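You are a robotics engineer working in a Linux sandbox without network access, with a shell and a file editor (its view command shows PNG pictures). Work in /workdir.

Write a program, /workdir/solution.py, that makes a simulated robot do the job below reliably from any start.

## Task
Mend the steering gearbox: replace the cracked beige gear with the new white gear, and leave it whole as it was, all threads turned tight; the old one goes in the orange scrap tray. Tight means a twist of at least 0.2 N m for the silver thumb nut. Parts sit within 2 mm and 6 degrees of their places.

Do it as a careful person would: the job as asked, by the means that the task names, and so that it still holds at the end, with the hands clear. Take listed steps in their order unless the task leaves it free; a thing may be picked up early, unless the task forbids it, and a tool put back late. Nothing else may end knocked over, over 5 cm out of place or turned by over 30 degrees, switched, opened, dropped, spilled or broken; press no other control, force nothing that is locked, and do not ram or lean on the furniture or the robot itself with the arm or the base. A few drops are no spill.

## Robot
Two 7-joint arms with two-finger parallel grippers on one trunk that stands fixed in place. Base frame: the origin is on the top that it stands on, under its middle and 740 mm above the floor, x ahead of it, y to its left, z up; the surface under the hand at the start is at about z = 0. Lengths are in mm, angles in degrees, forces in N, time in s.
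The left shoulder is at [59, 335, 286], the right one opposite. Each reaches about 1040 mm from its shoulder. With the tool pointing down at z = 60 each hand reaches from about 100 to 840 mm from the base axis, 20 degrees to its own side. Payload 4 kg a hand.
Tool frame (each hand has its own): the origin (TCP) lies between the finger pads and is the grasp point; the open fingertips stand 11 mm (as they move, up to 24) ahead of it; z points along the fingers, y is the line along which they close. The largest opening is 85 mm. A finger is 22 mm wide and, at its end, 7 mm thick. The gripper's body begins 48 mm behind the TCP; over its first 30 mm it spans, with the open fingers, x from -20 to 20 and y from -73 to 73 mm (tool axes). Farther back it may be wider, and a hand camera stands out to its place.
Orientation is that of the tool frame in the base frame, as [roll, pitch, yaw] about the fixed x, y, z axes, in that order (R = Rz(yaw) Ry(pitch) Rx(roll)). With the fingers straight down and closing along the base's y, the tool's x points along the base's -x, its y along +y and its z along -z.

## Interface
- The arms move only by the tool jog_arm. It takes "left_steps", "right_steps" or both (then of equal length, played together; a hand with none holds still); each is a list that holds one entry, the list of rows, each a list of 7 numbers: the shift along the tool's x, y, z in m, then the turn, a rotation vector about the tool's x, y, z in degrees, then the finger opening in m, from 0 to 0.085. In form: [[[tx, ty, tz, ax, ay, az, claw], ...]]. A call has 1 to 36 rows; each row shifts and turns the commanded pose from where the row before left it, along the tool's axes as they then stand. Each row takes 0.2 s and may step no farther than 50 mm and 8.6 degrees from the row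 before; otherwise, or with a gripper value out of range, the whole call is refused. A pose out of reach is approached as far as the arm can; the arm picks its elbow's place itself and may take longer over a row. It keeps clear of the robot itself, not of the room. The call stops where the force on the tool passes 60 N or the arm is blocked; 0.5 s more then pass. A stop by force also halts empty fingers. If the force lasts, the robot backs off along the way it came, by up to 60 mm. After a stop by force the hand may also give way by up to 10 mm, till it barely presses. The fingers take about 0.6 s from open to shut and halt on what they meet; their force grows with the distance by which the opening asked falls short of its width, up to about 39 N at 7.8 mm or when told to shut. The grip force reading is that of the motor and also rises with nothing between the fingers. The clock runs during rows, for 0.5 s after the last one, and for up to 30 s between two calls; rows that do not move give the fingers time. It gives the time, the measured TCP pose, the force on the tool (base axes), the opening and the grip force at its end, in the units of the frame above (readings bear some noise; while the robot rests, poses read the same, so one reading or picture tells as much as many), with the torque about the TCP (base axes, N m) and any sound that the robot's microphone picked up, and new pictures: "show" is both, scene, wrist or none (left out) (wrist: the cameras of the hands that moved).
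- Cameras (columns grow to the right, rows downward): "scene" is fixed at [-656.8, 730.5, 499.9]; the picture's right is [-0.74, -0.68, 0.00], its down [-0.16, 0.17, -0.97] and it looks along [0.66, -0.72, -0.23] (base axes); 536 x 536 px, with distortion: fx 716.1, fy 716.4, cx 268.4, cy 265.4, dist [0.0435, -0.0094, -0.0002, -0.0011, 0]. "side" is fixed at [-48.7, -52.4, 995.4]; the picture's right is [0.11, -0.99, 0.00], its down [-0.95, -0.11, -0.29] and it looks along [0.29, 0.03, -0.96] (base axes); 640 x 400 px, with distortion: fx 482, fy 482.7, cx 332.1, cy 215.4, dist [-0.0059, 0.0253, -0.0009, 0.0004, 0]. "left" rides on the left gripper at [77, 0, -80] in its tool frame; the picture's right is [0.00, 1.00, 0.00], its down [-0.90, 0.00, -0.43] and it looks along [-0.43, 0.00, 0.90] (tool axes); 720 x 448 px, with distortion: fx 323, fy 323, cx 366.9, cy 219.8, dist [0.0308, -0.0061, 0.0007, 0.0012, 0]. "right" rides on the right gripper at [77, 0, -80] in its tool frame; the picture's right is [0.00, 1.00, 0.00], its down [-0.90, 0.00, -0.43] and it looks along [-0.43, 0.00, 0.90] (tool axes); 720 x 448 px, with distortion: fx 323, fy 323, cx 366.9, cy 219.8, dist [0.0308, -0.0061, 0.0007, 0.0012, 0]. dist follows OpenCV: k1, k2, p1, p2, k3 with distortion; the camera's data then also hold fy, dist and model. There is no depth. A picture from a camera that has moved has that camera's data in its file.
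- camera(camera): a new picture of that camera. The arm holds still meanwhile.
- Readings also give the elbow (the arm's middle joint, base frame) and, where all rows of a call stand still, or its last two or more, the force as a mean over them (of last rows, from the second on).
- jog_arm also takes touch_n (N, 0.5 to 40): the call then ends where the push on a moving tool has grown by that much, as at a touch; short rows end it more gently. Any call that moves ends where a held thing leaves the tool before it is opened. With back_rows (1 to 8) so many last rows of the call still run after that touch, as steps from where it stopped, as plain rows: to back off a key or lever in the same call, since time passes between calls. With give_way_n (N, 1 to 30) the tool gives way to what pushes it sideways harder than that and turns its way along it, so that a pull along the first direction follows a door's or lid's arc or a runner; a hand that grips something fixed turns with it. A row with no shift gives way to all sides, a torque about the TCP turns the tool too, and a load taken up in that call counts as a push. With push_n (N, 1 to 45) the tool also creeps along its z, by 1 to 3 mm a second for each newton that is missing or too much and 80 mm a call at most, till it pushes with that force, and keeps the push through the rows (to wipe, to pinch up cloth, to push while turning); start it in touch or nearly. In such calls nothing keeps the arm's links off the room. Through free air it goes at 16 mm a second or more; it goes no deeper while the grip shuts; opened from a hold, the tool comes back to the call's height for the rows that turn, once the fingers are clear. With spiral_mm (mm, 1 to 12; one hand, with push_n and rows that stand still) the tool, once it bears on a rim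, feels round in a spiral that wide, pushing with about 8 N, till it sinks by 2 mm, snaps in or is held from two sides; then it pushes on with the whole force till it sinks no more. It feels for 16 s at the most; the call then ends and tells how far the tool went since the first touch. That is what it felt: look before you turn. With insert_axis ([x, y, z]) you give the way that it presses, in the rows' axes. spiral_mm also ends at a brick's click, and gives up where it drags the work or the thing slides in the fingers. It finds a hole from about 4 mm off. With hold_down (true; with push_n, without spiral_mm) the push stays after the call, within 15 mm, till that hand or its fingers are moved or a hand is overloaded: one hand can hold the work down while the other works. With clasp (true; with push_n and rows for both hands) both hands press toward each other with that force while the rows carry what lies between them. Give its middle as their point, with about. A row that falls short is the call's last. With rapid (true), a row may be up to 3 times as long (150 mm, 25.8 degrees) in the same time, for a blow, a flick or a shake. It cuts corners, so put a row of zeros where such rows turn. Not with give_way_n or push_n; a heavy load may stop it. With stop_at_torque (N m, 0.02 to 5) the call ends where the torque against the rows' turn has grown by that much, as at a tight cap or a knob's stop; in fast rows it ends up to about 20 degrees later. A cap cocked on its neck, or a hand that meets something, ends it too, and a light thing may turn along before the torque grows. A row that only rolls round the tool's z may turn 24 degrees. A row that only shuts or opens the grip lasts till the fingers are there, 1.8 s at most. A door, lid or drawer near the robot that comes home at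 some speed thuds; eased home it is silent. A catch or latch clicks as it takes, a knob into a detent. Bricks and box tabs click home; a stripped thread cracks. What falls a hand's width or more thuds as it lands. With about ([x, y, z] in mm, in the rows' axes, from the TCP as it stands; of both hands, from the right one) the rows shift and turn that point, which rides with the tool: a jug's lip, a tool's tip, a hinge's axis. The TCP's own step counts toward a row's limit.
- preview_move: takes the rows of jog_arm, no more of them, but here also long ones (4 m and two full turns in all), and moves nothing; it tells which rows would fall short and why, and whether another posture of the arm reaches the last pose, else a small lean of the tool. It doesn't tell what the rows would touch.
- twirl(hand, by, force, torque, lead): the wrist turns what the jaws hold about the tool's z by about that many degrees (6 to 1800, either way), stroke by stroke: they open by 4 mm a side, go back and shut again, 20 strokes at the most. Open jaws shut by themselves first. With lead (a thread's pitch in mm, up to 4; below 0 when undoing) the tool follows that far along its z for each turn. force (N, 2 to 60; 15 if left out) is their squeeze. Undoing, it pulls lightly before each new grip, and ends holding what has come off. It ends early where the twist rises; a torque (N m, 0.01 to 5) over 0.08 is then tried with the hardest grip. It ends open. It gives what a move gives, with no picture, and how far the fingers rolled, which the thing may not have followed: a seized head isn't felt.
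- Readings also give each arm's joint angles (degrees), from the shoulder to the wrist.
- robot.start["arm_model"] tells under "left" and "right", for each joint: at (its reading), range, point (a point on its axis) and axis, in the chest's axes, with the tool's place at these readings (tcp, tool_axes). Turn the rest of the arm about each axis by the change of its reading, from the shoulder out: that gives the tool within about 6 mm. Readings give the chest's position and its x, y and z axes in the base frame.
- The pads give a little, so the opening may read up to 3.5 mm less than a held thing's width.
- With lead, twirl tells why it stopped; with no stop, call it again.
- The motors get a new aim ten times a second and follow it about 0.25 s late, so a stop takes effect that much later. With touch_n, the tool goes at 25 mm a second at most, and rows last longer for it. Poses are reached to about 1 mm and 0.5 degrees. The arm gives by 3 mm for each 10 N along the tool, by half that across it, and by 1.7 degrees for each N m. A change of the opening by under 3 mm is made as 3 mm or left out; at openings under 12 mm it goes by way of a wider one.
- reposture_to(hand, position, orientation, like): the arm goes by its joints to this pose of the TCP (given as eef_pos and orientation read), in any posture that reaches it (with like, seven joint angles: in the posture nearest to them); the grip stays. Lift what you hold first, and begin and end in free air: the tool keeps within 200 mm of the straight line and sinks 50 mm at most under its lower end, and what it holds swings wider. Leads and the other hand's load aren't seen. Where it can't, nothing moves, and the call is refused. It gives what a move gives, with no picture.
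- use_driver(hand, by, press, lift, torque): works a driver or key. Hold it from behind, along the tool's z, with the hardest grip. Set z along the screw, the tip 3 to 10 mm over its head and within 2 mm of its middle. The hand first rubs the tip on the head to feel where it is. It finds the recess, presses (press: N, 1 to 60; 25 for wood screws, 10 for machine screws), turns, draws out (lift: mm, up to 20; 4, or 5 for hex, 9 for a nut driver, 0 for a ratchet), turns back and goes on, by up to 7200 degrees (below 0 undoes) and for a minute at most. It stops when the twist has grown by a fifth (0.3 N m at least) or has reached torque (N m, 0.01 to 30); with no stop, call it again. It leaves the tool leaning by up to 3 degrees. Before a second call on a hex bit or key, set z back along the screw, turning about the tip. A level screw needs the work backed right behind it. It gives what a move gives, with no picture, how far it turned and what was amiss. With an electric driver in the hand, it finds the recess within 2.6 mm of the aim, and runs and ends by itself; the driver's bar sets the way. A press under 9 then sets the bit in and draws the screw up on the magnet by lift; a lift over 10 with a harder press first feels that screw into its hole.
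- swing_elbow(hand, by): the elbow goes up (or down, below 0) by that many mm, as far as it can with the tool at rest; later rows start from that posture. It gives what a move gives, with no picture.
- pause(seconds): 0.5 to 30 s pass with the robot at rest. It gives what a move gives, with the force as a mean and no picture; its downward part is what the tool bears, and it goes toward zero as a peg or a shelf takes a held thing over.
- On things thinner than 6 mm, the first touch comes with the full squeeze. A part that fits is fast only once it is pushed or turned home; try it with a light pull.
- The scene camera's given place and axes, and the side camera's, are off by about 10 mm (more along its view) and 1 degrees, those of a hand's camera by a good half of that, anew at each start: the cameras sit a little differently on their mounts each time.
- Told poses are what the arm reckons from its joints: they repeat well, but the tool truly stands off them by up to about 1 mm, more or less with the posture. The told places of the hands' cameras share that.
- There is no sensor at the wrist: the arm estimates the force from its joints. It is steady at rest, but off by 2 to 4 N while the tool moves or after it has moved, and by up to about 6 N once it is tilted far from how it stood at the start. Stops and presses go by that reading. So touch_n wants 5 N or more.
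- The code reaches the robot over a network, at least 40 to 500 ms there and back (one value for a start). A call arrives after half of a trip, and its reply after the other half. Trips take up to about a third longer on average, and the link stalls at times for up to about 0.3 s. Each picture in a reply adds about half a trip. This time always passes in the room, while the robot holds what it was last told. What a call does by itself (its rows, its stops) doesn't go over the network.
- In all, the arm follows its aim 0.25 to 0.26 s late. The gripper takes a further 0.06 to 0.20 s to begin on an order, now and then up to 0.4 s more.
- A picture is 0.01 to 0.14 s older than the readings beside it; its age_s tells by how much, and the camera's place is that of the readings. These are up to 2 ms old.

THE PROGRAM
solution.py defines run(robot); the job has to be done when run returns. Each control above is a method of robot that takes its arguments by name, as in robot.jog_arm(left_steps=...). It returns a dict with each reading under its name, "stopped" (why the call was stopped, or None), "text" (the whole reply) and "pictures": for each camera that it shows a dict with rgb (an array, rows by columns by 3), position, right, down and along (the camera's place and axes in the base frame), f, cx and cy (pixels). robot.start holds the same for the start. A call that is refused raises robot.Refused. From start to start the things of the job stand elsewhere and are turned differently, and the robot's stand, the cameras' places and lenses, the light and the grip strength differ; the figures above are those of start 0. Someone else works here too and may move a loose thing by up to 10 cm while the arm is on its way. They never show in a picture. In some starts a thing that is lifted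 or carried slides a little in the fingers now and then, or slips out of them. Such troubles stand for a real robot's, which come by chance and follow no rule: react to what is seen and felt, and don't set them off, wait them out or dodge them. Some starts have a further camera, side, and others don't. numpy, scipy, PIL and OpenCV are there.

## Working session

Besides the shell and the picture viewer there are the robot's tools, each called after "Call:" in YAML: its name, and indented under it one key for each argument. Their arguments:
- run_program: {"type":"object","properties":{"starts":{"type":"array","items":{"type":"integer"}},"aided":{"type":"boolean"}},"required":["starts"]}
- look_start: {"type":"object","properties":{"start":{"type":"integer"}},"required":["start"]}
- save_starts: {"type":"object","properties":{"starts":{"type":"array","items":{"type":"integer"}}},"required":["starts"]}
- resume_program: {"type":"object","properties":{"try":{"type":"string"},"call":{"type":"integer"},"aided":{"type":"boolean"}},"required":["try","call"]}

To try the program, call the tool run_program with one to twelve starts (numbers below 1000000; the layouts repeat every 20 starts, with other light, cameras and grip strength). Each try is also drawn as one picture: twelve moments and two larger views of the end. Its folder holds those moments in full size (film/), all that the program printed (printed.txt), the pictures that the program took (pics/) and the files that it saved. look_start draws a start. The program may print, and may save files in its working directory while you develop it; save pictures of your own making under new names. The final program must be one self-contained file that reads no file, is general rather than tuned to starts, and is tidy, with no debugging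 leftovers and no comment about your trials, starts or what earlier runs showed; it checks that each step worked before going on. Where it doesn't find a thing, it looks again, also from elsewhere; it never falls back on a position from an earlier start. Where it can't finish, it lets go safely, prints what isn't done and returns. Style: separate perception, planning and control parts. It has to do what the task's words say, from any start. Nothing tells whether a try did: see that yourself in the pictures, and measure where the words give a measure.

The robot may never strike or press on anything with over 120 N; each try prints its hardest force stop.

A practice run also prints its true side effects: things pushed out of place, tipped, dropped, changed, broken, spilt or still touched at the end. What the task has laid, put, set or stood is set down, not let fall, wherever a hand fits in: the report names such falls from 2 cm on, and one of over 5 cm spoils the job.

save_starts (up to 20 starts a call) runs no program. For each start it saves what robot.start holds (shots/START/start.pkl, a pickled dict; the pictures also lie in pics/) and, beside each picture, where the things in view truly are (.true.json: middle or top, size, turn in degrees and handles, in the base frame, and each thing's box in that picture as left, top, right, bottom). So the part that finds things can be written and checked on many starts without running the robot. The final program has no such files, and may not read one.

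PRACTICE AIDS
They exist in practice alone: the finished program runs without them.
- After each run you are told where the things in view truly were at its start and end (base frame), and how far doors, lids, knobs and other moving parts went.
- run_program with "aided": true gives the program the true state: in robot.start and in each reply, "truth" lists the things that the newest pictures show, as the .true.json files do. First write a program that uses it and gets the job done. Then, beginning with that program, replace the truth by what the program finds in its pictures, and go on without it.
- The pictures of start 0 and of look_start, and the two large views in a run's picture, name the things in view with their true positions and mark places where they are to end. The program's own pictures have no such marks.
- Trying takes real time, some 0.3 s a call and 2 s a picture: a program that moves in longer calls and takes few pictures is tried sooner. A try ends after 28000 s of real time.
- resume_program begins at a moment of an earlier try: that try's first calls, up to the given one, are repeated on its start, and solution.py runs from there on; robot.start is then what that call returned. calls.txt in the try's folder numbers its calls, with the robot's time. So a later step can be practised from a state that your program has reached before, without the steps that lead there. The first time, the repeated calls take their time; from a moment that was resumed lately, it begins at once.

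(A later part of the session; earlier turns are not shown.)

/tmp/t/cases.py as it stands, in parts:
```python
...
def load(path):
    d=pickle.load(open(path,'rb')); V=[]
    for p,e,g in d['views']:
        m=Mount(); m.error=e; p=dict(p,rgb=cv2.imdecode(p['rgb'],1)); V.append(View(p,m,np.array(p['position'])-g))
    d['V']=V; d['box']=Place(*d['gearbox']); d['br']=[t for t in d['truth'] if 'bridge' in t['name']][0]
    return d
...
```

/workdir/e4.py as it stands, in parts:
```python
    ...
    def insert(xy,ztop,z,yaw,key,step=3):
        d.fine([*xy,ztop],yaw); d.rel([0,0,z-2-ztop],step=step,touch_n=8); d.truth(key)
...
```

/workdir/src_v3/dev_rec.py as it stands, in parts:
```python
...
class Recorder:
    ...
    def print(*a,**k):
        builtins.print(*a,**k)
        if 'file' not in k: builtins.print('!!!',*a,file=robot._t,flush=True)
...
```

Call:
run_program:
  starts: [32,34,35,36,37,39,22,23,28,29,41,38]
  aided: true

```text
start 32: the program ran to its end; ended at 1527 s after 701 calls; force stops 0; side effects: none; picture: runs/017_start32/film.png
truly, at the start (base frame, mm): new white gear middle [297.0, 134.0, 10.0], turned -81.0 degrees; blue middle gear middle [200.0, -17.0, 76.0], turned -90.0 degrees; red output gear middle [200.0, -54.0, 93.0], turned -90.0 degrees; silver bridge plate middle [200.0, -15.0, 96.0], turned -90.0 degrees; silver thumb nut middle [168.0, 62.0, 108.0], turned -90.0 degrees; silver thumb nut middle [232.0, 62.0, 108.0], turned -90.0 degrees; silver thumb nut middle [200.0, -94.0, 108.0], turned -90.0 degrees; cracked beige gear middle [200.0, 21.0, 66.0], turned -90.0 degrees; scrap top [200.0, -290.0, 4.0], turned -90.0 degrees; gearbox leaflet middle [509.0, 58.0, 133.0], turned -106.0 degrees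; blue filament spool middle [540.0, -530.0, 28.0], turned 180.0 degrees; motor pinion middle [200.0, 58.0, 61.0], turned to 0.0 degrees (shut 0.0, open 360.0); orange scrap tray middle [200.0, -290.0, 15.0], turned -90.0 degrees
truly, at the end (base frame, mm): new white gear middle [200.0, 21.0, 66.0], turned -101.0 degrees; blue middle gear middle [200.0, -17.0, 76.0], turned -72.0 degrees; red output gear middle [200.0, -54.0, 93.0], turned -85.0 degrees; silver bridge plate middle [200.0, -15.0, 96.0], turned -90.0 degrees; silver thumb nut middle [168.0, 62.0, 108.0], turned 92.0 degrees; silver thumb nut middle [232.0, 62.0, 108.0], turned 93.0 degrees; silver thumb nut middle [200.0, -94.0, 108.0], turned 109.0 degrees; cracked beige gear middle [200.0, -289.0, 14.0], turned -83.0 degrees; scrap top [200.0, -290.0, 4.0], turned -90.0 degrees
truly, parts that move: motor pinion turns from 0 (shut) to 360 (open) degrees: 0 at the start, -3.9 to 0 on the way, -3.9 at the end
Trying to drop 0: the right hand stopped in row 1 (right hand): the held thing left the tool; the commanded pose is now the measured one
Trying to fit the new gear: the new gear has slid in the fingers
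The gearbox is mended.

start 34: the program ran to its end; ended at 1515 s after 683 calls; force stops 0; side effects: none; picture: runs/017_start34/film.png
truly, at the start (base frame, mm): new white gear middle [128.0, 220.0, 10.0], turned 129.0 degrees; blue middle gear middle [200.0, -17.0, 76.0], turned -90.0 degrees; red output gear middle [200.0, -54.0, 93.0], turned -90.0 degrees; silver bridge plate middle [200.0, -15.0, 96.0], turned -90.0 degrees; silver thumb nut middle [168.0, 62.0, 108.0], turned -90.0 degrees; silver thumb nut middle [232.0, 62.0, 108.0], turned -90.0 degrees; silver thumb nut middle [200.0, -94.0, 108.0], turned -90.0 degrees; cracked beige gear middle [200.0, 21.0, 66.0], turned -90.0 degrees; scrap top [200.0, -290.0, 4.0], turned -90.0 degrees; gearbox leaflet middle [441.0, 62.0, 133.0], turned -73.0 degrees; motor pinion middle [200.0, 58.0, 61.0], turned to 0.0 degrees (shut 0.0, open 360.0); blue filament spool middle [540.0, -530.0, 28.0], turned 180.0 degrees; orange scrap tray middle [200.0, -290.0, 15.0], turned -90.0 degrees
truly, at the end (base frame, mm): new white gear middle [200.0, 20.0, 66.0], turned -145.0 degrees; blue middle gear middle [200.0, -17.0, 76.0], turned -81.0 degrees; red output gear middle [200.0, -54.0, 93.0], turned -109.0 degrees; silver bridge plate middle [200.0, -15.0, 96.0], turned -90.0 degrees; silver thumb nut middle [168.0, 62.0, 108.0], turned 44.0 degrees; silver thumb nut middle [232.0, 62.0, 108.0], turned 85.0 degrees; silver thumb nut middle [200.0, -94.0, 108.0], turned 90.0 degrees; cracked beige gear middle [215.0, -264.0, 14.0], turned -156.0 degrees; scrap top [200.0, -290.0, 4.0], turned -90.0 degrees
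truly, parts that move: motor pinion turns from 0 (shut) to 360 (open) degrees: 0 at the start, 0 to 0 on the way, 0 at the end
The gearbox is mended.

start 35: the program ran to its end; ended at 1538 s after 765 calls; force stops 0; side effects: none; picture: runs/017_start35/film.png
truly, at the start (base frame, mm): new white gear middle [229.0, 273.0, 10.0], turned -126.0 degrees; blue middle gear middle [200.0, -17.0, 76.0], turned -90.0 degrees; red output gear middle [200.0, -54.0, 93.0], turned -90.0 degrees; silver bridge plate middle [200.0, -15.0, 96.0], turned -90.0 degrees; silver thumb nut middle [168.0, 62.0, 108.0], turned -90.0 degrees; silver thumb nut middle [232.0, 62.0, 108.0], turned -90.0 degrees; silver thumb nut middle [200.0, -94.0, 108.0], turned -90.0 degrees; cracked beige gear middle [200.0, 21.0, 66.0], turned -90.0 degrees; scrap top [200.0, -290.0, 4.0], turned -90.0 degrees; gearbox leaflet middle [484.0, 3.0, 133.0], turned -88.0 degrees; motor pinion middle [200.0, 58.0, 61.0], turned to 0.0 degrees (shut 0.0, open 360.0); orange scrap tray middle [200.0, -290.0, 15.0], turned -90.0 degrees
truly, at the end (base frame, mm): new white gear middle [200.0, 20.0, 66.0], turned -104.0 degrees; blue middle gear middle [200.0, -17.0, 76.0], turned -112.0 degrees; red output gear middle [200.0, -54.0, 93.0], turned -81.0 degrees; silver bridge plate middle [200.0, -15.0, 96.0], turned -90.0 degrees; silver thumb nut middle [168.0, 62.0, 108.0], turned 90.0 degrees; silver thumb nut middle [232.0, 62.0, 108.0], turned 48.0 degrees; silver thumb nut middle [200.0, -94.0, 108.0], turned 139.0 degrees; cracked beige gear middle [215.0, -257.0, 14.0], turned -141.0 degrees; scrap top [200.0, -290.0, 4.0], turned -90.0 degrees
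truly, parts that move: motor pinion turns from 0 (shut) to 360 (open) degrees: 0 at the start, 0 to 2.3 on the way, 2.3 at the end
Trying to drop 1: the right hand stopped in row 1 (right hand): the held thing left the tool; the commanded pose is now the measured one
Trying to fit the red gear: the red gear has slid in the fingers
Trying to fit the bridge: the right hand stopped in row 6 (right hand): the held thing left the tool; the commanded pose is now the measured one
Trying to fit the bridge: the right hand stopped in row 11 (right hand): the held thing left the tool; the commanded pose is now the measured one
The gearbox is mended.

start 36: the program ran to its end; ended at 1369 s after 683 calls; force stops 0; side effects: none; picture: runs/017_start36/film.png
truly, at the start (base frame, mm): new white gear middle [94.0, 158.0, 10.0], turned 11.0 degrees; blue middle gear middle [200.0, -17.0, 76.0], turned -90.0 degrees; red output gear middle [200.0, -54.0, 93.0], turned -90.0 degrees; silver bridge plate middle [200.0, -15.0, 96.0], turned -90.0 degrees; silver thumb nut middle [168.0, 62.0, 108.0], turned -90.0 degrees; silver thumb nut middle [232.0, 62.0, 108.0], turned -90.0 degrees; silver thumb nut middle [200.0, -94.0, 108.0], turned -90.0 degrees; cracked beige gear middle [200.0, 21.0, 66.0], turned -90.0 degrees; scrap top [200.0, -290.0, 4.0], turned -90.0 degrees; gearbox leaflet middle [498.0, 124.0, 133.0], turned -84.0 degrees; motor pinion middle [200.0, 58.0, 61.0], turned to 0.0 degrees (shut 0.0, open 360.0); blue filament spool middle [540.0, -530.0, 28.0], turned 180.0 degrees; orange scrap tray middle [200.0, -290.0, 15.0], turned -90.0 degrees
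truly, at the end (base frame, mm): new white gear middle [200.0, 21.0, 66.0], turned 49.0 degrees; blue middle gear middle [200.0, -17.0, 76.0], turned -79.0 degrees; red output gear middle [200.0, -54.0, 93.0], turned -108.0 degrees; silver bridge plate middle [200.0, -15.0, 96.0], turned -90.0 degrees; silver thumb nut middle [168.0, 62.0, 108.0], turned 113.0 degrees; silver thumb nut middle [232.0, 62.0, 108.0], turned -136.0 degrees; silver thumb nut middle [200.0, -94.0, 108.0], turned 121.0 degrees; cracked beige gear middle [215.0, -260.0, 14.0], turned -142.0 degrees; scrap top [200.0, -290.0, 4.0], turned -90.0 degrees
truly, parts that move: motor pinion turns from 0 (shut) to 360 (open) degrees: 0 at the start, 0 to 0 on the way, -0 at the end
Trying to take off the nut 2: the right hand stopped in row 8 (right hand): the held thing left the tool; the commanded pose is now the measured one
Trying to drop 0: the right hand stopped in row 7 (right hand): the held thing left the tool; the commanded pose is now the measured one
Trying to drop 1: the right hand stopped in row 7 (right hand): the held thing left the tool; the commanded pose is now the measured one
Trying to screw nut 2 tight: the nut 2 has slid in the fingers
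The gearbox is mended.

start 37: the program ran to its end; ended at 785 s after 364 calls; force stops 0; side effects: none; picture: runs/017_start37/film.png
truly, at the start (base frame, mm): new white gear middle [247.0, 185.0, 10.0], turned 88.0 degrees; blue middle gear middle [200.0, -17.0, 76.0], turned -90.0 degrees; red output gear middle [200.0, -54.0, 93.0], turned -90.0 degrees; silver bridge plate middle [200.0, -15.0, 96.0], turned -90.0 degrees; silver thumb nut middle [168.0, 62.0, 108.0], turned -90.0 degrees; silver thumb nut middle [232.0, 62.0, 108.0], turned -90.0 degrees; silver thumb nut middle [200.0, -94.0, 108.0], turned -90.0 degrees; cracked beige gear middle [200.0, 21.0, 66.0], turned -90.0 degrees; scrap top [200.0, -290.0, 4.0], turned -90.0 degrees; gearbox leaflet middle [471.0, -108.0, 133.0], turned -77.0 degrees; motor pinion middle [200.0, 58.0, 61.0], turned to 0.0 degrees (shut 0.0, open 360.0); orange scrap tray middle [200.0, -290.0, 15.0], turned -90.0 degrees
truly, at the end (base frame, mm): 
truly, parts that move: motor pinion turns from 0 (shut) to 360 (open) degrees: 0 at the start, 0 to 0 on the way, 0 at the end
Trying to recover 0: the fingers shut to 0.0 mm, not 28.0
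Trying to recover 0: the fingers shut to 0.0 mm, not 28.0
Trying to recover 0: the fingers shut to 0.0 mm, not 22.0
Trying to recover 0: the fingers shut to 0.0 mm, not 22.0
Trying to recover 0: the fingers shut to 0.0 mm, not 28.0
Trying to recover 0: the fingers shut to 0.0 mm, not 28.0
Not done: recover 0; drop 1; recover 1; drop 2; recover 2; take off the red gear; take off the blue gear; put the cracked gear in the tray; fit the new gear; fit the blue gear; fit the red gear; fit the bridge; screw nut 3 tight; screw nut 2 tight; screw nut 1 tight

start 39: the program ran to its end; ended at 759 s after 310 calls; force stops 0; side effects: none; picture: runs/017_start39/film.png
truly, at the start (base frame, mm): new white gear middle [301.0, 5.0, 10.0], turned -12.0 degrees; blue middle gear middle [200.0, -17.0, 76.0], turned -90.0 degrees; red output gear middle [200.0, -54.0, 93.0], turned -90.0 degrees; silver bridge plate middle [200.0, -15.0, 96.0], turned -90.0 degrees; silver thumb nut middle [168.0, 62.0, 108.0], turned -90.0 degrees; silver thumb nut middle [232.0, 62.0, 108.0], turned -90.0 degrees; silver thumb nut middle [200.0, -94.0, 108.0], turned -90.0 degrees; cracked beige gear middle [200.0, 21.0, 66.0], turned -90.0 degrees; scrap top [200.0, -290.0, 4.0], turned -90.0 degrees; gearbox leaflet middle [460.0, -1.0, 133.0], turned -87.0 degrees; blue filament spool middle [540.0, -530.0, 28.0], turned 180.0 degrees; orange scrap tray middle [200.0, -290.0, 15.0], turned -90.0 degrees; motor pinion middle [200.0, 58.0, 61.0], turned to 0.0 degrees (shut 0.0, open 360.0)
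truly, at the end (base frame, mm): new white gear middle [301.0, 5.0, 10.0], turned -12.0 degrees; blue middle gear middle [200.0, -17.0, 76.0], turned -90.0 degrees; red output gear middle [200.0, -54.0, 93.0], turned -90.0 degrees; silver bridge plate middle [257.0, 293.0, 4.0], turned -151.0 degrees; silver thumb nut middle [181.0, 202.0, 8.0], turned 34.0 degrees; silver thumb nut middle [261.0, 181.0, 8.0], turned 25.0 degrees; silver thumb nut middle [402.0, -340.0, 8.0], turned -31.0 degrees; cracked beige gear middle [200.0, 21.0, 66.0], turned -90.0 degrees; scrap top [200.0, -290.0, 4.0], turned -90.0 degrees; motor pinion middle [200.0, 58.0, 61.0], turned to 0.0 degrees (shut 0.0, open 360.0); gearbox leaflet middle [460.0, -1.0, 133.0], turned -87.0 degrees
truly, parts that move: motor pinion turns from 0 (shut) to 360 (open) degrees: 0 at the start, 0 to 0 on the way, 0 at the end
Trying to drop 1: the fingers shut to 0.0 mm, not 28.1
Backing off: the right hand falls short
Trying to drop 1: the right hand falls short
Trying to drop 1: the right hand falls short
Trying to drop 1: the right hand falls short
Trying to drop 1: the right hand falls short
Trying to drop 1: the right hand falls short
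Trying to move the hands clear: the right hand falls short
Trying to move the hands clear: the right hand falls short
Trying to move the hands clear: the right hand falls short
Trying to move the hands clear: the right hand falls short
Trying to move the hands clear: the right hand falls short
Trying to move the hands clear: the right hand falls short
Not done: drop 1; recover 1; drop 2; recover 2; take off the red gear; take off the blue gear; put the cracked gear in the tray; fit the new gear; fit the blue gear; fit the red gear; fit the bridge; screw nut 3 tight; screw nut 2 tight; screw nut 1 tight

start 22: the program ran to its end; ended at 1672 s after 723 calls; force stops 0; side effects: none; picture: runs/017_start22/film.png
truly, at the start (base frame, mm): new white gear middle [178.0, 372.0, 10.0], turned 85.0 degrees; blue middle gear middle [300.0, 183.0, 76.0], turned -90.0 degrees; red output gear middle [300.0, 146.0, 93.0], turned -90.0 degrees; silver bridge plate middle [300.0, 185.0, 96.0], turned -90.0 degrees; silver thumb nut middle [268.0, 262.0, 108.0], turned -90.0 degrees; silver thumb nut middle [332.0, 262.0, 108.0], turned -90.0 degrees; silver thumb nut middle [300.0, 106.0, 108.0], turned -90.0 degrees; cracked beige gear middle [300.0, 221.0, 66.0], turned -90.0 degrees; scrap top [287.0, 7.0, 4.0], turned 157.0 degrees; orange scrap tray middle [287.0, 7.0, 15.0], turned 157.0 degrees; gearbox leaflet middle [602.0, 79.0, 133.0], turned -76.0 degrees; motor pinion middle [300.0, 258.0, 61.0], turned to 0.0 degrees (shut 0.0, open 360.0)
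truly, at the end (base frame, mm): new white gear middle [300.0, 221.0, 66.0], turned 152.0 degrees; blue middle gear middle [300.0, 183.0, 76.0], turned -83.0 degrees; red output gear middle [300.0, 146.0, 93.0], turned -93.0 degrees; silver bridge plate middle [301.0, 185.0, 96.0], turned -90.0 degrees; silver thumb nut middle [268.0, 262.0, 108.0], turned 47.0 degrees; silver thumb nut middle [332.0, 262.0, 108.0], turned 122.0 degrees; silver thumb nut middle [300.0, 106.0, 108.0], turned 141.0 degrees; cracked beige gear middle [290.0, 6.0, 14.0], turned -50.0 degrees; scrap top [287.0, 7.0, 4.0], turned 157.0 degrees
truly, parts that move: motor pinion turns from 0 (shut) to 360 (open) degrees: 0 at the start, -18.4 to 0 on the way, -16.7 at the end
The gearbox is mended.

start 23: the program ran to its end; ended at 1835 s after 977 calls; force stops 0; side effects: none; picture: runs/017_start23/film.png
truly, at the start (base frame, mm): new white gear middle [256.0, 215.0, 10.0], turned -92.0 degrees; blue middle gear middle [150.0, 133.0, 76.0], turned -90.0 degrees; red output gear middle [150.0, 96.0, 93.0], turned -90.0 degrees; silver bridge plate middle [150.0, 135.0, 96.0], turned -90.0 degrees; silver thumb nut middle [118.0, 212.0, 108.0], turned -90.0 degrees; silver thumb nut middle [182.0, 212.0, 108.0], turned -90.0 degrees; silver thumb nut middle [150.0, 56.0, 108.0], turned -90.0 degrees; cracked beige gear middle [150.0, 171.0, 66.0], turned -90.0 degrees; scrap top [150.0, -140.0, 4.0], turned -90.0 degrees; gearbox leaflet middle [471.0, 113.0, 133.0], turned -90.0 degrees; motor pinion middle [150.0, 208.0, 61.0], turned to 0.0 degrees (shut 0.0, open 360.0)
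truly, at the end (base frame, mm): new white gear middle [150.0, 171.0, 66.0], turned -149.0 degrees; blue middle gear middle [150.0, 133.0, 76.0], turned -68.0 degrees; red output gear middle [150.0, 96.0, 93.0], turned -139.0 degrees; silver bridge plate middle [150.0, 136.0, 96.0], turned -90.0 degrees; silver thumb nut middle [118.0, 212.0, 108.0], turned 27.0 degrees; silver thumb nut middle [182.0, 212.0, 108.0], turned 61.0 degrees; silver thumb nut middle [150.0, 56.0, 108.0], turned 114.0 degrees; cracked beige gear middle [150.0, -135.0, 14.0], turned -95.0 degrees; scrap top [145.0, -140.0, 4.0], turned -87.0 degrees
truly, parts that move: motor pinion turns from 0 (shut) to 360 (open) degrees: 0 at the start, 0 to 14.3 on the way, 11.6 at the end
Trying to fit the bridge: the bridge has left the fingers
Trying to fit the bridge: the right hand stopped in row 14 (right hand): the held thing left the tool; the commanded pose is now the measured one
Trying to fit the bridge: the right hand stopped in row 7 (right hand): the held thing left the tool; the commanded pose is now the measured one
Trying to fit the bridge: the right hand stopped in row 7 (right hand): the held thing left the tool; the commanded pose is now the measured one
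The gearbox is mended.

start 28: the program ran to its end; ended at 1521 s after 704 calls; force stops 0; side effects: none; picture: runs/017_start28/film.png
truly, at the start (base frame, mm): new white gear middle [281.0, 64.0, 10.0], turned -45.0 degrees; blue middle gear middle [150.0, 133.0, 76.0], turned -90.0 degrees; red output gear middle [150.0, 96.0, 93.0], turned -90.0 degrees; silver bridge plate middle [150.0, 135.0, 96.0], turned -90.0 degrees; silver thumb nut middle [118.0, 212.0, 108.0], turned -90.0 degrees; silver thumb nut middle [182.0, 212.0, 108.0], turned -90.0 degrees; silver thumb nut middle [150.0, 56.0, 108.0], turned -90.0 degrees; cracked beige gear middle [150.0, 171.0, 66.0], turned -90.0 degrees; scrap top [150.0, -140.0, 4.0], turned -90.0 degrees; gearbox leaflet middle [474.0, 59.0, 133.0], turned -84.0 degrees; motor pinion middle [150.0, 208.0, 61.0], turned to 0.0 degrees (shut 0.0, open 360.0); orange scrap tray middle [150.0, -140.0, 15.0], turned -90.0 degrees
truly, at the end (base frame, mm): new white gear middle [281.0, 64.0, 10.0], turned -45.0 degrees; blue middle gear middle [150.0, 133.0, 76.0], turned -93.0 degrees; red output gear middle [221.0, 320.0, 17.0], turned -99.0 degrees; silver bridge plate middle [281.0, -154.0, 4.0], turned -103.0 degrees; silver thumb nut middle [281.0, 260.0, 8.0], turned 38.0 degrees; silver thumb nut middle [283.0, 181.0, 8.0], turned -24.0 degrees; silver thumb nut middle [282.0, -40.0, 8.0], turned 6.0 degrees; cracked beige gear middle [150.0, 171.0, 66.0], turned -87.0 degrees; scrap top [150.0, -140.0, 4.0], turned -90.0 degrees
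truly, parts that move: motor pinion turns from 0 (shut) to 360 (open) degrees: 0 at the start, -6.7 to 0 on the way, -6.7 at the end
Trying to drop 2: the right hand stopped in row 3 (right hand): the held thing left the tool; the commanded pose is now the measured one
Trying to take off the blue gear: the right hand stopped in row 6 (right hand): the held thing left the tool; the commanded pose is now the measured one
Trying to take off the blue gear: the blue gear is not to be seen
Trying to take off the blue gear: the blue gear is not to be seen
Trying to take off the blue gear: the blue gear is not to be seen
Trying to take off the blue gear: the blue gear is not to be seen
Trying to take off the blue gear: the blue gear is not to be seen
Not done: take off the blue gear; put the cracked gear in the tray; fit the new gear; fit the blue gear; fit the red gear; fit the bridge; screw nut 3 tight; screw nut 2 tight; screw nut 1 tight

start 29: the program ran to its end; ended at 1455 s after 717 calls; force stops 0; side effects: none; picture: runs/017_start29/film.png
truly, at the start (base frame, mm): new white gear middle [93.0, 14.0, 10.0], turned 3.0 degrees; blue middle gear middle [200.0, -17.0, 76.0], turned -90.0 degrees; red output gear middle [200.0, -54.0, 93.0], turned -90.0 degrees; silver bridge plate middle [200.0, -15.0, 96.0], turned -90.0 degrees; silver thumb nut middle [168.0, 62.0, 108.0], turned -90.0 degrees; silver thumb nut middle [232.0, 62.0, 108.0], turned -90.0 degrees; silver thumb nut middle [200.0, -94.0, 108.0], turned -90.0 degrees; cracked beige gear middle [200.0, 21.0, 66.0], turned -90.0 degrees; scrap top [200.0, -290.0, 4.0], turned -90.0 degrees; gearbox leaflet middle [458.0, 86.0, 133.0], turned -72.0 degrees; orange scrap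 tray middle [200.0, -290.0, 15.0], turned -90.0 degrees; motor pinion middle [200.0, 58.0, 61.0], turned to 0.0 degrees (shut 0.0, open 360.0)
truly, at the end (base frame, mm): new white gear middle [200.0, 20.0, 66.0], turned -6.0 degrees; blue middle gear middle [200.0, -17.0, 76.0], turned -112.0 degrees; red output gear middle [200.0, -54.0, 93.0], turned -80.0 degrees; silver bridge plate middle [200.0, -15.0, 96.0], turned -90.0 degrees; silver thumb nut middle [168.0, 62.0, 108.0], turned 58.0 degrees; silver thumb nut middle [232.0, 62.0, 108.0], turned 104.0 degrees; silver thumb nut middle [200.0, -94.0, 108.0], turned 120.0 degrees; cracked beige gear middle [201.0, -290.0, 14.0], turned -36.0 degrees; scrap top [200.0, -290.0, 4.0], turned -90.0 degrees
truly, parts that move: motor pinion turns from 0 (shut) to 360 (open) degrees: 0 at the start, 0 to 0 on the way, 0 at the end
The gearbox is mended.

start 41: the program ran to its end; ended at 1553 s after 714 calls; force stops 0; side effects: none; picture: runs/017_start41/film.png
truly, at the start (base frame, mm): new white gear middle [174.0, 288.0, 10.0], turned -167.0 degrees; blue middle gear middle [300.0, 283.0, 76.0], turned -90.0 degrees; red output gear middle [300.0, 246.0, 93.0], turned -90.0 degrees; silver bridge plate middle [300.0, 285.0, 96.0], turned -90.0 degrees; silver thumb nut middle [268.0, 362.0, 108.0], turned -90.0 degrees; silver thumb nut middle [332.0, 362.0, 108.0], turned -90.0 degrees; silver thumb nut middle [300.0, 206.0, 108.0], turned -90.0 degrees; cracked beige gear middle [300.0, 321.0, 66.0], turned -90.0 degrees; scrap top [300.0, 10.0, 4.0], turned -90.0 degrees; orange scrap tray middle [300.0, 10.0, 15.0], turned -90.0 degrees; gearbox leaflet middle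 [544.0, 190.0, 133.0], turned -95.0 degrees; motor pinion middle [300.0, 358.0, 61.0], turned to 0.0 degrees (shut 0.0, open 360.0)
truly, at the end (base frame, mm): new white gear middle [300.0, 320.0, 66.0], turned -20.0 degrees; blue middle gear middle [300.0, 283.0, 76.0], turned -175.0 degrees; red output gear middle [300.0, 246.0, 93.0], turned -55.0 degrees; silver bridge plate middle [300.0, 285.0, 96.0], turned -90.0 degrees; silver thumb nut middle [268.0, 362.0, 108.0], turned 85.0 degrees; silver thumb nut middle [332.0, 362.0, 108.0], turned 115.0 degrees; silver thumb nut middle [300.0, 206.0, 108.0], turned 125.0 degrees; cracked beige gear middle [297.0, 11.0, 14.0], turned 23.0 degrees; scrap top [300.0, 10.0, 4.0], turned -90.0 degrees
truly, parts that move: motor pinion turns from 0 (shut) to 360 (open) degrees: 0 at the start, 0 to 0 on the way, 0 at the end
The gearbox is mended.

start 38: the program ran to its end; ended at 1407 s after 726 calls; force stops 0; side effects: none; picture: runs/017_start38/film.png
truly, at the start (base frame, mm): new white gear middle [264.0, -80.0, 10.0], turned 173.0 degrees; blue middle gear middle [300.0, -317.0, 76.0], turned -90.0 degrees; red output gear middle [300.0, -354.0, 93.0], turned -90.0 degrees; silver bridge plate middle [300.0, -315.0, 96.0], turned -90.0 degrees; silver thumb nut middle [268.0, -238.0, 108.0], turned -90.0 degrees; silver thumb nut middle [332.0, -238.0, 108.0], turned -90.0 degrees; silver thumb nut middle [300.0, -394.0, 108.0], turned -90.0 degrees; cracked beige gear middle [300.0, -279.0, 66.0], turned -90.0 degrees; scrap top [300.0, -590.0, 4.0], turned -90.0 degrees; motor pinion middle [300.0, -242.0, 61.0], turned to 0.0 degrees (shut 0.0, open 360.0); gearbox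 leaflet middle [580.0, -326.0, 133.0], turned -107.0 degrees; orange scrap tray middle [300.0, -590.0, 15.0], turned -90.0 degrees
truly, at the end (base frame, mm): new white gear middle [300.0, -279.0, 66.0], turned -120.0 degrees; blue middle gear middle [300.0, -317.0, 76.0], turned -75.0 degrees; red output gear middle [300.0, -354.0, 93.0], turned -71.0 degrees; silver bridge plate middle [300.0, -315.0, 96.0], turned -90.0 degrees; silver thumb nut middle [268.0, -238.0, 108.0], turned 94.0 degrees; silver thumb nut middle [332.0, -238.0, 108.0], turned 86.0 degrees; silver thumb nut middle [300.0, -394.0, 108.0], turned 143.0 degrees; cracked beige gear middle [300.0, -590.0, 14.0], turned -173.0 degrees; scrap top [300.0, -590.0, 4.0], turned -90.0 degrees
truly, parts that move: motor pinion turns from 0 (shut) to 360 (open) degrees: 0 at the start, 0 to 0.2 on the way, 0.2 at the end
Trying to fit the bridge: the right hand stopped in row 5 (right hand): the held thing left the tool; the commanded pose is now the measured one
The gearbox is mended.
```

```bash
cd /workdir; for s in 32 34 35 36 37 39 22 23 28 29 41 38; do echo "== $s"; grep "tumbled\|truth\|MISS" runs/017_start$s/trace.txt | python3 -c "
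import sys,re
o=[]
for l in sys.stdin:
    if 'tumbled' in l: o.append(' | n%s %s'%tuple(l.split()[1:3]))
    elif 'truth' in l: o.append(' '+re.sub(r'\.0|[\[\]\(\) ]','',l.strip()[6:]))
    else: o.append(' MISS(%s)'%l.split()[-1])
print(''.join(o))"; done
```

```text
== 32
 | n5 0.47 359,276,4,-72,180 | n5 0.44 308,-66,4,-121,0 | n5 0.27 277,32,44,-125,26 | nred gear | nblue gear | ncracked gear | nnew gear | nblue gear | nred gear | nbridge Place(foot=array([200.14758844, | nnut 3 | nnut 2 | nnut 1
== 34
 | n5 0.32 267,-60,24,-88,52 | n5 0.44 288,35,16,-106,154 | n5 0.46 102,71,4,-93,0 | nred gear | nblue gear | ncracked gear | nnew gear | nblue gear | nred gear | nbridge Place(foot=array([199.74860468, | nnut 3 | nnut 2 | nnut 1
== 35
 | n5 0.44 297,23,6,-79,175 | n5 0.46 302,-557,4,135,180 | n5 0.21 262,-21,27,-84,116 | nred gear | nblue gear | ncracked gear | nnew gear | nblue gear | nred gear | n5 0.24 200,-15,96,-90,180 | n5 0.39 213,151,34,-115,20 | nbridge Place(foot=array([200.38443253, | nnut 3 | nnut 2 | nnut 1
== 36
 | n5 0.46 380,-380,4,-165,0 | n5 0.46 380,-383,4,-165,0 | n5 0.4 300,-44,4,-86,180 | nred gear | nblue gear | ncracked gear | nnew gear | nblue gear | nred gear | n5 0.45 380,-180,4,165,180 | nbridge Place(foot=array([200.06726697, | nnut 3 | nnut 2 | nnut 1
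== 37
 | n5 0.39 200,-15,142,-90,1 MISS(0.04) | n5 0.37 200,-15,142,-90,1 MISS(0.05) | n5 0.37 200,-15,142,-90,1 MISS(0.05) | n5 0.38 200,-15,142,-90,1 MISS(0.05) | n5 0.38 200,-15,142,-90,1 MISS(0.05) | n5 0.38 200,-15,142,-90,1 MISS(0.06)
== 39
 | n5 0.28 72,-76,22,-149,46
== 22
 | n5 0.45 167,113,4,-58,180 | n5 0.34 293,299,51,-68,148 | n5 0.3 240,228,49,-157,152 | nred gear | nblue gear | ncracked gear | nnew gear | nblue gear | nred gear | nbridge Place(foot=array([300.1795689 | nnut 3 | nnut 2 | nnut 1
== 23
 | n5 0.42 38,118,4,-81,180 | n5 0.44 211,11,4,-125,0 | n5 0.47 359,-200,4,180,0 | n5 0.3 255,105,7,-116,173 | nred gear | nblue gear | ncracked gear | nnew gear | nblue gear | nred gear | n5 0.48 244,-178,4,-94,0 | n5 0.38 233,97,4,-100,180 | n5 0.48 321,-260,4,-90,180 | n5 0.49 323,-260,4,-89,180 | nbridge Place(foot=array([150.24953415, | nnut 3 | nnut 2 | nnut 1
== 28
 | n5 0.38 211,181,52,-18,156 | n5 0.18 257,55,23,-59,133 MISS(0.18) | n5 0.46 281,-154,4,-103,180 | nred gear | nblue gear
== 29
 | n5 0.19 278,18,28,-73,90 | n5 0.48 303,74,4,-69,0 | n5 0.28 108,78,8,-91,3 | nred gear | nblue gear | ncracked gear | nnew gear | nblue gear | nred gear | nbridge Place(foot=array([200.51074021, | nnut 3 | nnut 2 | nnut 1
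== 41
 | n5 0.47 400,363,4,-68,0 | n5 0.45 190,295,4,-65,180 | n5 0.48 400,334,4,-89,180 | nred gear | nblue gear | ncracked gear | nnew gear | nblue gear | nred gear | nbridge Place(foot=array([299.27388842, | nnut 3 | nnut 2 | nnut 1
== 38
 | n5 0.47 410,-330,4,-109,180 | n5 0.46 381,-365,4,-108,180 | n5 0.45 179,-417,4,-64,180 | nred gear | nblue gear | ncracked gear | nnew gear | nblue gear | nred gear | n5 0.46 289,4,4,-4,180 | nbridge Place(foot=array([ | nnut 3 | nnut 2 | nnut 1
```

```bash
cd /workdir && cat > tr.sh <<'E'
#!/bin/sh
# tr.sh RUN PATTERN before after [max]
grep -v "camera {" runs/$1/trace.txt | sed 's/ q\[[-0-9,]*\]//; s/Tz[-0-9.]* //; s/stopped in row/STOP/; s/the force on the tool changed.*/touch/; s/; the commanded.*//' | grep -m${5:-1} -B$3 -A$4 -- "$2" | cut -c1-165
E
chmod +x tr.sh; ./tr.sh 017_start28 "take off the blue" 12 10; ./tr.sh 017_start36 "take off the nut 2" 6 12;  ./tr.sh 017_start23 "fit the bridge" 7 1 4
```

```text
#457 878 r n4  p[219.8,320.8,115.9] o[0.0,-0.1,75.2] F[0.8,2.8,1.4] w29.5  
#459 880 r n1  p[219.6,320.5,116.1] o[0.0,0.0,75.2] F[0.5,2.1,1.1] w37.6  
#460 882 r n2  p[219.8,320.4,160.9] o[0.1,0.2,75.1] F[1.3,1.2,-0.8] w37.6  
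#461 886 r n16  p[148.7,134.1,160.6] o[0.1,0.3,81.7] F[1.0,3.6,-0.3] w37.6  
#462 887 r n1  p[149.0,134.6,145.3] o[0.2,0.1,81.6] F[0.1,0.4,1.4] w37.6  
    seated blue gear Place(foot=array([149.36407694, 133.67492966,  66.        ]), yaw=np.float64(-23.91440139549104), tumbled=None) Place(foot=array([149.36407694, 
#464 888 r n1  p[150.0,133.5,144.6] o[-0.1,-0.4,82.6] F[0.5,2.4,0.7] w37.6  
#465 889 r n1  p[149.6,133.5,113.2] o[0.1,0.0,82.6] F[-0.2,1.5,1.0] w37.6  
#466 890 r n4 {'touch_n': 7.0} p[148.9,133.4,99.8] o[0.2,-0.1,82.6] F[1.6,2.4,1.1] w37.6  
#467 891 r n1  p[149.8,133.7,99.6] o[-0.1,0.1,82.2] F[-0.2,2.1,0.8] w37.6  
#468 893 r n1  p[148.7,133.7,99.5] o[-0.1,0.1,82.2] F[-0.8,2.3,1.4] w25.6  
#469 894 r n7  p[148.8,133.8,131.9] o[-0.2,0.1,82.2] F[0.6,1.7,1.7] w0.0 STOP 6 (right hand): the held thing left the tool
!!! Trying to take off the blue gear: the right hand STOP 6 (right hand): the held thing left the tool
#470 896 r n1  p[148.8,133.8,132.0] o[-0.2,0.1,82.2] F[0.5,1.7,1.7] w20.0  
#471 897 r n3  p[148.3,133.8,181.9] o[-0.2,0.0,82.2] F[-0.3,0.0,1.1] w20.0  
#472 898 r n1  p[149.3,134.4,190.6] o[-0.2,0.1,82.2] F[-1.6,-0.7,-0.5] w20.0  
#474 902 r n14  p[115.5,133.9,260.8] o[0.0,-0.3,-177.5] F[-0.5,2.5,-0.9] w20.0  
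#476 908 r n28  p[148.5,133.2,191.0] o[-0.2,0.0,-17.9] F[-1.3,2.1,2.6] w20.0  
#478 917 r n36  p[227.3,-704.5,332.4] o[0.2,0.3,-76.6] F[0.8,2.3,-0.4] w20.0  
#479 919 r n8  p[-23.9,-742.3,332.6] o[0.3,0.3,-101.1] F[0.4,0.9,1.3] w20.0  
#480 924 l n19  p[431.2,480.5,380.5] o[0.2,0.2,-0.2] F[-0.2,-0.7,0.1] w85.1  
#482 927 l n12  p[431.4,130.6,381.2] o[-0.2,-0.1,0.3] F[0.6,-0.6,0.1] w85.1  
#484 930 l n6  p[289.6,60.9,330.5] o[0.2,-0.2,0.0] F[-0.3,-0.3,0.6] w85.1  
#141 357 r n3  p[232.5,61.7,137.9] o[0.1,-0.1,4.5] F[0.8,-1.8,-2.6] w24.5  
    pull 3.6
#142 359 r n7  p[232.3,62.1,178.1] o[-0.2,0.2,4.6] F[0.6,-0.9,-1.0] w24.5  
#143 360 r n1  p[232.1,61.6,178.9] o[0.0,-0.1,4.6] F[0.7,-1.1,-1.2] w24.5  
    in hand nut 2 0.59 [-0.51 -0.36] 0.0
#145 362 r n10  p[265.2,233.2,160.4] o[0.0,0.3,33.3] F[1.1,-0.7,-1.7] w0.0 STOP 8 (right hand): the held thing left the tool
!!! Trying to take off the nut 2: the right hand STOP 8 (right hand): the held thing left the tool
#146 364 r n1  p[265.4,232.8,160.8] o[-0.1,0.3,33.2] F[0.7,-0.2,-2.3] w20.0  
#147 364 r n1  p[264.8,233.2,158.4] o[0.0,-0.1,33.2] F[0.7,-1.3,-1.1] w20.0  
#149 366 r n1  p[264.6,233.7,159.1] o[0.0,-0.2,33.2] F[0.8,-0.9,-0.9] w34.8  
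#150 370 r n16  p[200.1,-94.9,172.6] o[0.0,0.2,-74.6] F[-1.4,0.5,-0.6] w34.8  
#151 371 r n1  p[201.4,-94.6,143.3] o[-0.1,0.0,-74.5] F[0.5,-0.3,-0.7] w34.8  
#152 371 r n1  p[200.3,-93.6,143.6] o[-0.1,0.1,-74.5] F[1.0,-0.7,-0.9] w34.8  
#153 372 r n1  p[200.1,-94.1,143.5] o[0.1,-0.2,-74.9] F[1.1,-1.0,-0.9] w34.8  
#154 374 r n5 {'touch_n': 7.0} p[199.8,-94.6,127.7] o[0.1,-0.3,-74.9] F[0.4,-0.7,0.4] w34.8  
#155 375 r n1  p[200.6,-94.3,128.0] o[-0.1,0.2,-74.9] F[0.5,-0.5,0.4] w34.8  
#156 375 r n1  p[199.8,-94.0,128.0] o[-0.1,0.2,-74.4] F[1.3,-0.9,0.4] w34.8  
#157 377 r n1  p[199.6,-93.9,128.0] o[0.2,-0.1,-74.4] F[-0.9,-0.4,-0.1] w24.8  
#158 381 r n12  p[200.0,-94.4,129.0] o[0.0,0.0,-166.9] F[-1.7,-1.4,-0.5] w24.8  
    pick bridge [ 284.6 -165.4   24.8   75.     0.     0. ] 0.0 6 [-0.4  0.   0.   0.   0.   0. ]
#554 1040 r n2  p[283.9,-165.6,35.9] o[-0.1,0.4,74.8] F[1.6,2.9,0.2] w43.6  
#555 1042 r n3 {'touch_n': 7.0} p[284.6,-165.1,24.6] o[0.2,-0.3,74.9] F[2.0,1.9,0.9] w43.6  
#556 1043 r n1  p[284.5,-165.1,24.7] o[0.2,-0.3,74.8] F[2.2,1.9,1.1] w43.6  
#557 1044 r n1  p[284.4,-164.6,24.8] o[0.0,0.1,75.2] F[1.7,3.3,2.6] w28.1  
#558 1046 r n7  p[283.8,-164.9,64.9] o[0.0,0.2,75.1] F[1.0,1.6,0.4] w28.1  
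#559 1047 r n1  p[284.9,-165.8,100.3] o[-0.1,0.1,75.1] F[0.6,1.0,1.2] w0.0  
!!! Trying to fit the bridge: the bridge has left the fingers
#560 1048 r n1  p[284.5,-165.8,99.0] o[-0.1,0.2,75.1] F[0.8,1.4,1.5] w19.9  
--
#597 1118 r n1  p[320.4,-245.1,24.6] o[-0.2,-0.2,90.0] F[0.9,1.8,2.0] w44.4  
#598 1119 r n1  p[319.2,-245.0,25.7] o[0.1,0.2,90.5] F[1.8,1.0,1.7] w44.4  
#599 1120 r n1  p[319.1,-245.0,25.5] o[0.0,0.2,90.5] F[2.3,1.6,2.1] w28.1  
#600 1122 r n7  p[319.0,-245.5,65.1] o[0.4,-0.1,90.5] F[1.9,0.8,0.4] w28.1  
#601 1123 r n1  p[319.7,-245.1,99.6] o[-0.2,-0.2,90.4] F[1.8,1.8,-0.6] w28.1  
    in hand bridge 0.57 [-0.09  0.42] 0.0
#603 1127 r n14  p[166.0,139.7,160.2] o[-0.3,0.1,90.2] F[1.0,1.4,0.6] w0.0 STOP 14 (right hand): the held thing left the tool
!!! Trying to fit the bridge: the right hand STOP 14 (right hand): the held thing left the tool
#604 1128 r n1  p[166.0,139.6,160.1] o[-0.2,0.0,90.2] F[1.2,1.5,0.4] w19.9  
--
#640 1203 r n1  p[321.4,-244.3,35.3] o[-0.1,-0.1,90.3] F[1.9,1.6,1.2] w44.4  
#641 1204 r n1  p[320.9,-244.3,35.1] o[0.0,-0.1,90.2] F[2.1,1.8,1.1] w44.4  
#642 1204 r n1  p[320.4,-244.6,35.8] o[0.0,-0.1,89.7] F[2.5,2.0,0.4] w44.4  
#643 1206 r n3 {'touch_n': 7.0} p[320.3,-244.4,24.7] o[0.1,0.0,90.3] F[1.6,3.9,1.5] w44.4  
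#644 1207 r n1  p[320.2,-244.4,25.0] o[0.1,0.0,90.2] F[1.5,3.9,1.6] w44.4  
#645 1208 r n1  p[320.3,-244.3,25.1] o[0.0,0.0,90.2] F[1.5,3.9,2.8] w28.1  
#646 1210 r n7  p[320.1,-244.1,61.2] o[0.0,0.0,90.2] F[0.9,0.7,0.4] w0.0 STOP 7 (right hand): the held thing left the tool
!!! Trying to fit the bridge: the right hand STOP 7 (right hand): the held thing left the tool
#647 1211 r n1  p[320.0,-244.2,61.1] o[0.0,0.0,90.2] F[0.9,0.9,0.5] w19.9  
--
#662 1243 r n2  p[320.4,-245.3,35.2] o[0.1,-0.1,89.9] F[1.5,2.3,1.5] w43.9  
#663 1244 r n1  p[320.4,-245.3,35.3] o[0.0,-0.2,90.5] F[1.8,1.9,1.5] w43.9  
#664 1245 r n1  p[320.5,-245.3,35.3] o[0.0,-0.2,90.5] F[1.8,2.0,1.5] w43.9  
#665 1246 r n3 {'touch_n': 7.0} p[321.0,-245.8,25.0] o[-0.1,0.5,90.0] F[3.3,1.4,1.2] w43.9  
#666 1247 r n1  p[321.0,-245.9,24.8] o[0.0,-0.1,90.0] F[3.4,1.0,0.7] w43.9  
#667 1249 r n1  p[321.3,-246.0,24.9] o[0.1,-0.2,89.9] F[4.6,0.5,2.1] w28.1  
#668 1251 r n7  p[321.2,-245.6,65.3] o[0.0,-0.2,90.0] F[3.2,1.1,-0.2] w0.0 STOP 7 (right hand): the held thing left the tool
!!! Trying to fit the bridge: the right hand STOP 7 (right hand): the held thing left the tool
#669 1252 r n1  p[321.1,-245.6,65.2] o[0.0,-0.2,90.0] F[3.2,1.1,-0.2] w19.9  
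```

```bash
cd /workdir && for r in runs/010_* runs/017_*; do echo "$(basename $r) $(grep "in hand\|left the\|DROP" $r/trace.txt | grep -v '^!!!.*stopped' | python3 -c "
import sys,re,math
o=[]
for l in sys.stdin:
    if 'in hand' in l:
        m=re.search(r'in hand (\D)\D*\d? ([-\d.]+) \[\s*(\S+)\s+(\S+?)\s*\] (\S+)',l); e=math.hypot(float(m[3]),float(m[4]))
        nm=l.split()[2][:3]
        o.append({'nut':'n','bri':'B','red':'r','blu':'b','cra':'c','new':'w'}[nm]+(f'({m[2]},{m[3]},{m[4]},{m[5]})' if e>1.3 or float(m[2])<0.3 or abs(float(m[5]))>1 else ''))
    elif 'DROP' in l: o.append('d')
    else: o.append('*OUT*')
print(''.join(o))")"; done
```

```text
010_start10 nnnBrbcwwbbrrBBnnnnnn
010_start11 nnnBrbcwwbbrr(0.29,-0.07,-0.03,0.0)BBnnnnnn
010_start13 nn(0.38,-1.58,-0.46,0.0)nBrbccwwbbrrBBnnnnnn
010_start2 nnnB*OUT*
010_start21 nnnBrbcwwwbbrrBBnn(0.33,-2.36,0.47,0.0)nnnn
010_start3 n(0.43,-1.58,0.57,0.0)nn(0.64,1.34,0.02,0.0)Brbc
010_start4 nnnBrbcwwbbrrBBnnnn(0.25,-1.79,0.36,0.0)nn
010_start5 nn(0.58,-1.57,-0.59,0.0)nBrbcwwbbrrBBnnnnnn
010_start6 nnnBrbcc(0.66,-1.7,-0.38,0.0)wwbbrrBBnnnnnn
010_start7 nn(0.6,-1.64,0.4,0.0)nBrbcwwbbr(0.51,-0.67,1.26,0.0)rB(0.74,-1.5,0.53,0.0)Bnnnn(0.49,-0.16,1.35,0.0)n(0.67,-1.23,0.66,0.0)n
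010_start8 nnnBrbccccc
010_start9 nnnBrbcwwwbbrrB*OUT*
017_start22 wnnnBBdBBdBdrbcwwbbrrBBBnnnnnn
017_start23 nnnBBdBdBdrb(0.57,2.22,0.31,0.0)cwwbbrr*OUT*B*OUT**OUT**OUT*BBnn(0.38,-1.18,0.63,0.0)nnnn
017_start28 nn(0.46,-1.38,0.01,0.0)nBBdBdB*OUT*r*OUT*
017_start29 wnnn(0.55,-1.43,-0.18,0.0)BBdBdB(0.47,-2.03,-0.07,0.45)BdrbcwwbbrrBBnnnnnn
017_start32 nnnB*OUT*BdBdrbcww(0.61,-2.7,0.48,0.0)wwbbrr(0.28,0.01,-0.97,0.0)BBnnnnnn
017_start34 nnnBBdBdBdrbcwwbbrrBBBnnnnnn
017_start35 nn(0.65,-2.15,-0.88,0.0)n(0.67,-1.31,-0.59,0.0)BBd*OUT*Bdrbcwwbbrr(0.31,3.72,-0.69,0.0)rrBB*OUT*B*OUT*BBn(0.73,-1.43,-0.31,0.0)nnnnn
017_start36 nn*OUT*n(0.63,-1.45,-0.54,0.0)B*OUT**OUT*BdrbcwwbbrrBBnnn(0.5,-2.4,-0.24,0.0)n(0.46,-2.65,-0.28,0.0)nnnn
017_start37 nnnBBd
017_start38 nnnBBdBdBdrbcwwbbrr(0.28,1.26,-0.14,0.0)B(0.28,-0.23,0.11,0.0)B*OUT*BBnn(0.34,-1.78,-0.1,0.0)nnnn
017_start39 n(0.63,1.4,-0.04,0.0)nnBBdB
017_start41 wnnnBBdBBdBdrbcwwbbrrBBBnnnnnn
```

```bash
cd /workdir && cat > /tmp/t/held.py <<'E'
import sys,pickle,re; sys.path.insert(0,'/workdir')
import numpy as np
def calls(run):
    f=open(f'/workdir/runs/{run}/log.pkl','rb')
    while True:
        try: yield pickle.load(f)
        except EOFError: return
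NOM={'nut':27.5-8,'bridge':24.8-4,'red':41-17,'blue':23.5,'cracked':23.5,'new':23.5}
for run in sys.argv[1:]:
    tr=open(f'/workdir/runs/{run}/trace.txt').read().split('\n'); want={}
    for a,b in zip(tr,tr[1:]):
        if 'in hand' in b: want[int(a.split()[0][1:])]=b.split()[2]
    st=None; o=[]
    for n,(name,kw,rep) in enumerate(calls(run)):
        if 'left_eef_pos' in rep: st=rep
        if n in want:
            h=kw['camera']; p=np.array(st[h+'_eef_pos']); T=[t for t in rep.get('truth') or [] if 'centre' in t and want[n] in t['name'] and np.linalg.norm(np.array(t['centre'])-p)<50]
            if not T: o.append(want[n][0]+'?'); continue
            t=T[0]; d=p[2]-t['centre'][2]-NOM[want[n]]; tilt=min(t['tilt'],180-t['tilt'])
            o.append(want[n][:2]+(f'({d:.1f},{tilt})' if abs(d)>1.6 or tilt>1 else ''))
    print(run,' '.join(o))
E
python3 /tmp/t/held.py 017_start23 017_start28 017_start32 017_start35 017_start36 017_start38 017_start22 017_start29 017_start34 017_start41
```

```text
017_start23 nu nu nu br br br br re bl(2.9,2) cr ne ne bl bl re re br br br nu(-0.1,2) nu nu nu nu nu
017_start28 nu nu nu br br br br re
017_start32 nu nu nu br br br re bl cr ne ne ne ne bl bl re re br br nu nu nu nu nu nu
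017_start35 nu nu nu br br br re bl(-0.1,2) cr ne ne bl bl re re(2.8,1) re re br br br br br nu nu nu nu nu nu
017_start36 nu nu nu br br re bl cr ne ne bl bl re re br br nu nu nu nu(-1.8,0) nu nu nu nu
017_start38 nu nu nu br br br br re bl cr ne ne bl bl re re br(2.6,0) br br br nu nu nu(0.2,2) nu(0.8,2) nu nu
017_start22 ne(3.0,0) nu nu nu br br br br br re bl cr ne ne bl bl re re br(2.0,0) br br nu(-0.3,2) nu(-0.5,3) nu nu nu nu
017_start29 ne(1.8,1) nu nu nu br br br br br re bl cr ne ne bl bl re re br br nu(-0.2,2) nu(0.3,2) nu nu nu nu
017_start34 nu nu nu br br br br re bl cr ne ne bl bl re re br(2.6,0) br br nu nu nu nu nu nu
017_start41 ne nu nu nu br br br(3.6,0) br br re bl cr ne ne bl bl re re br(1.7,0) br br nu nu nu(-0.3,2) nu(0.1,2) nu nu
```

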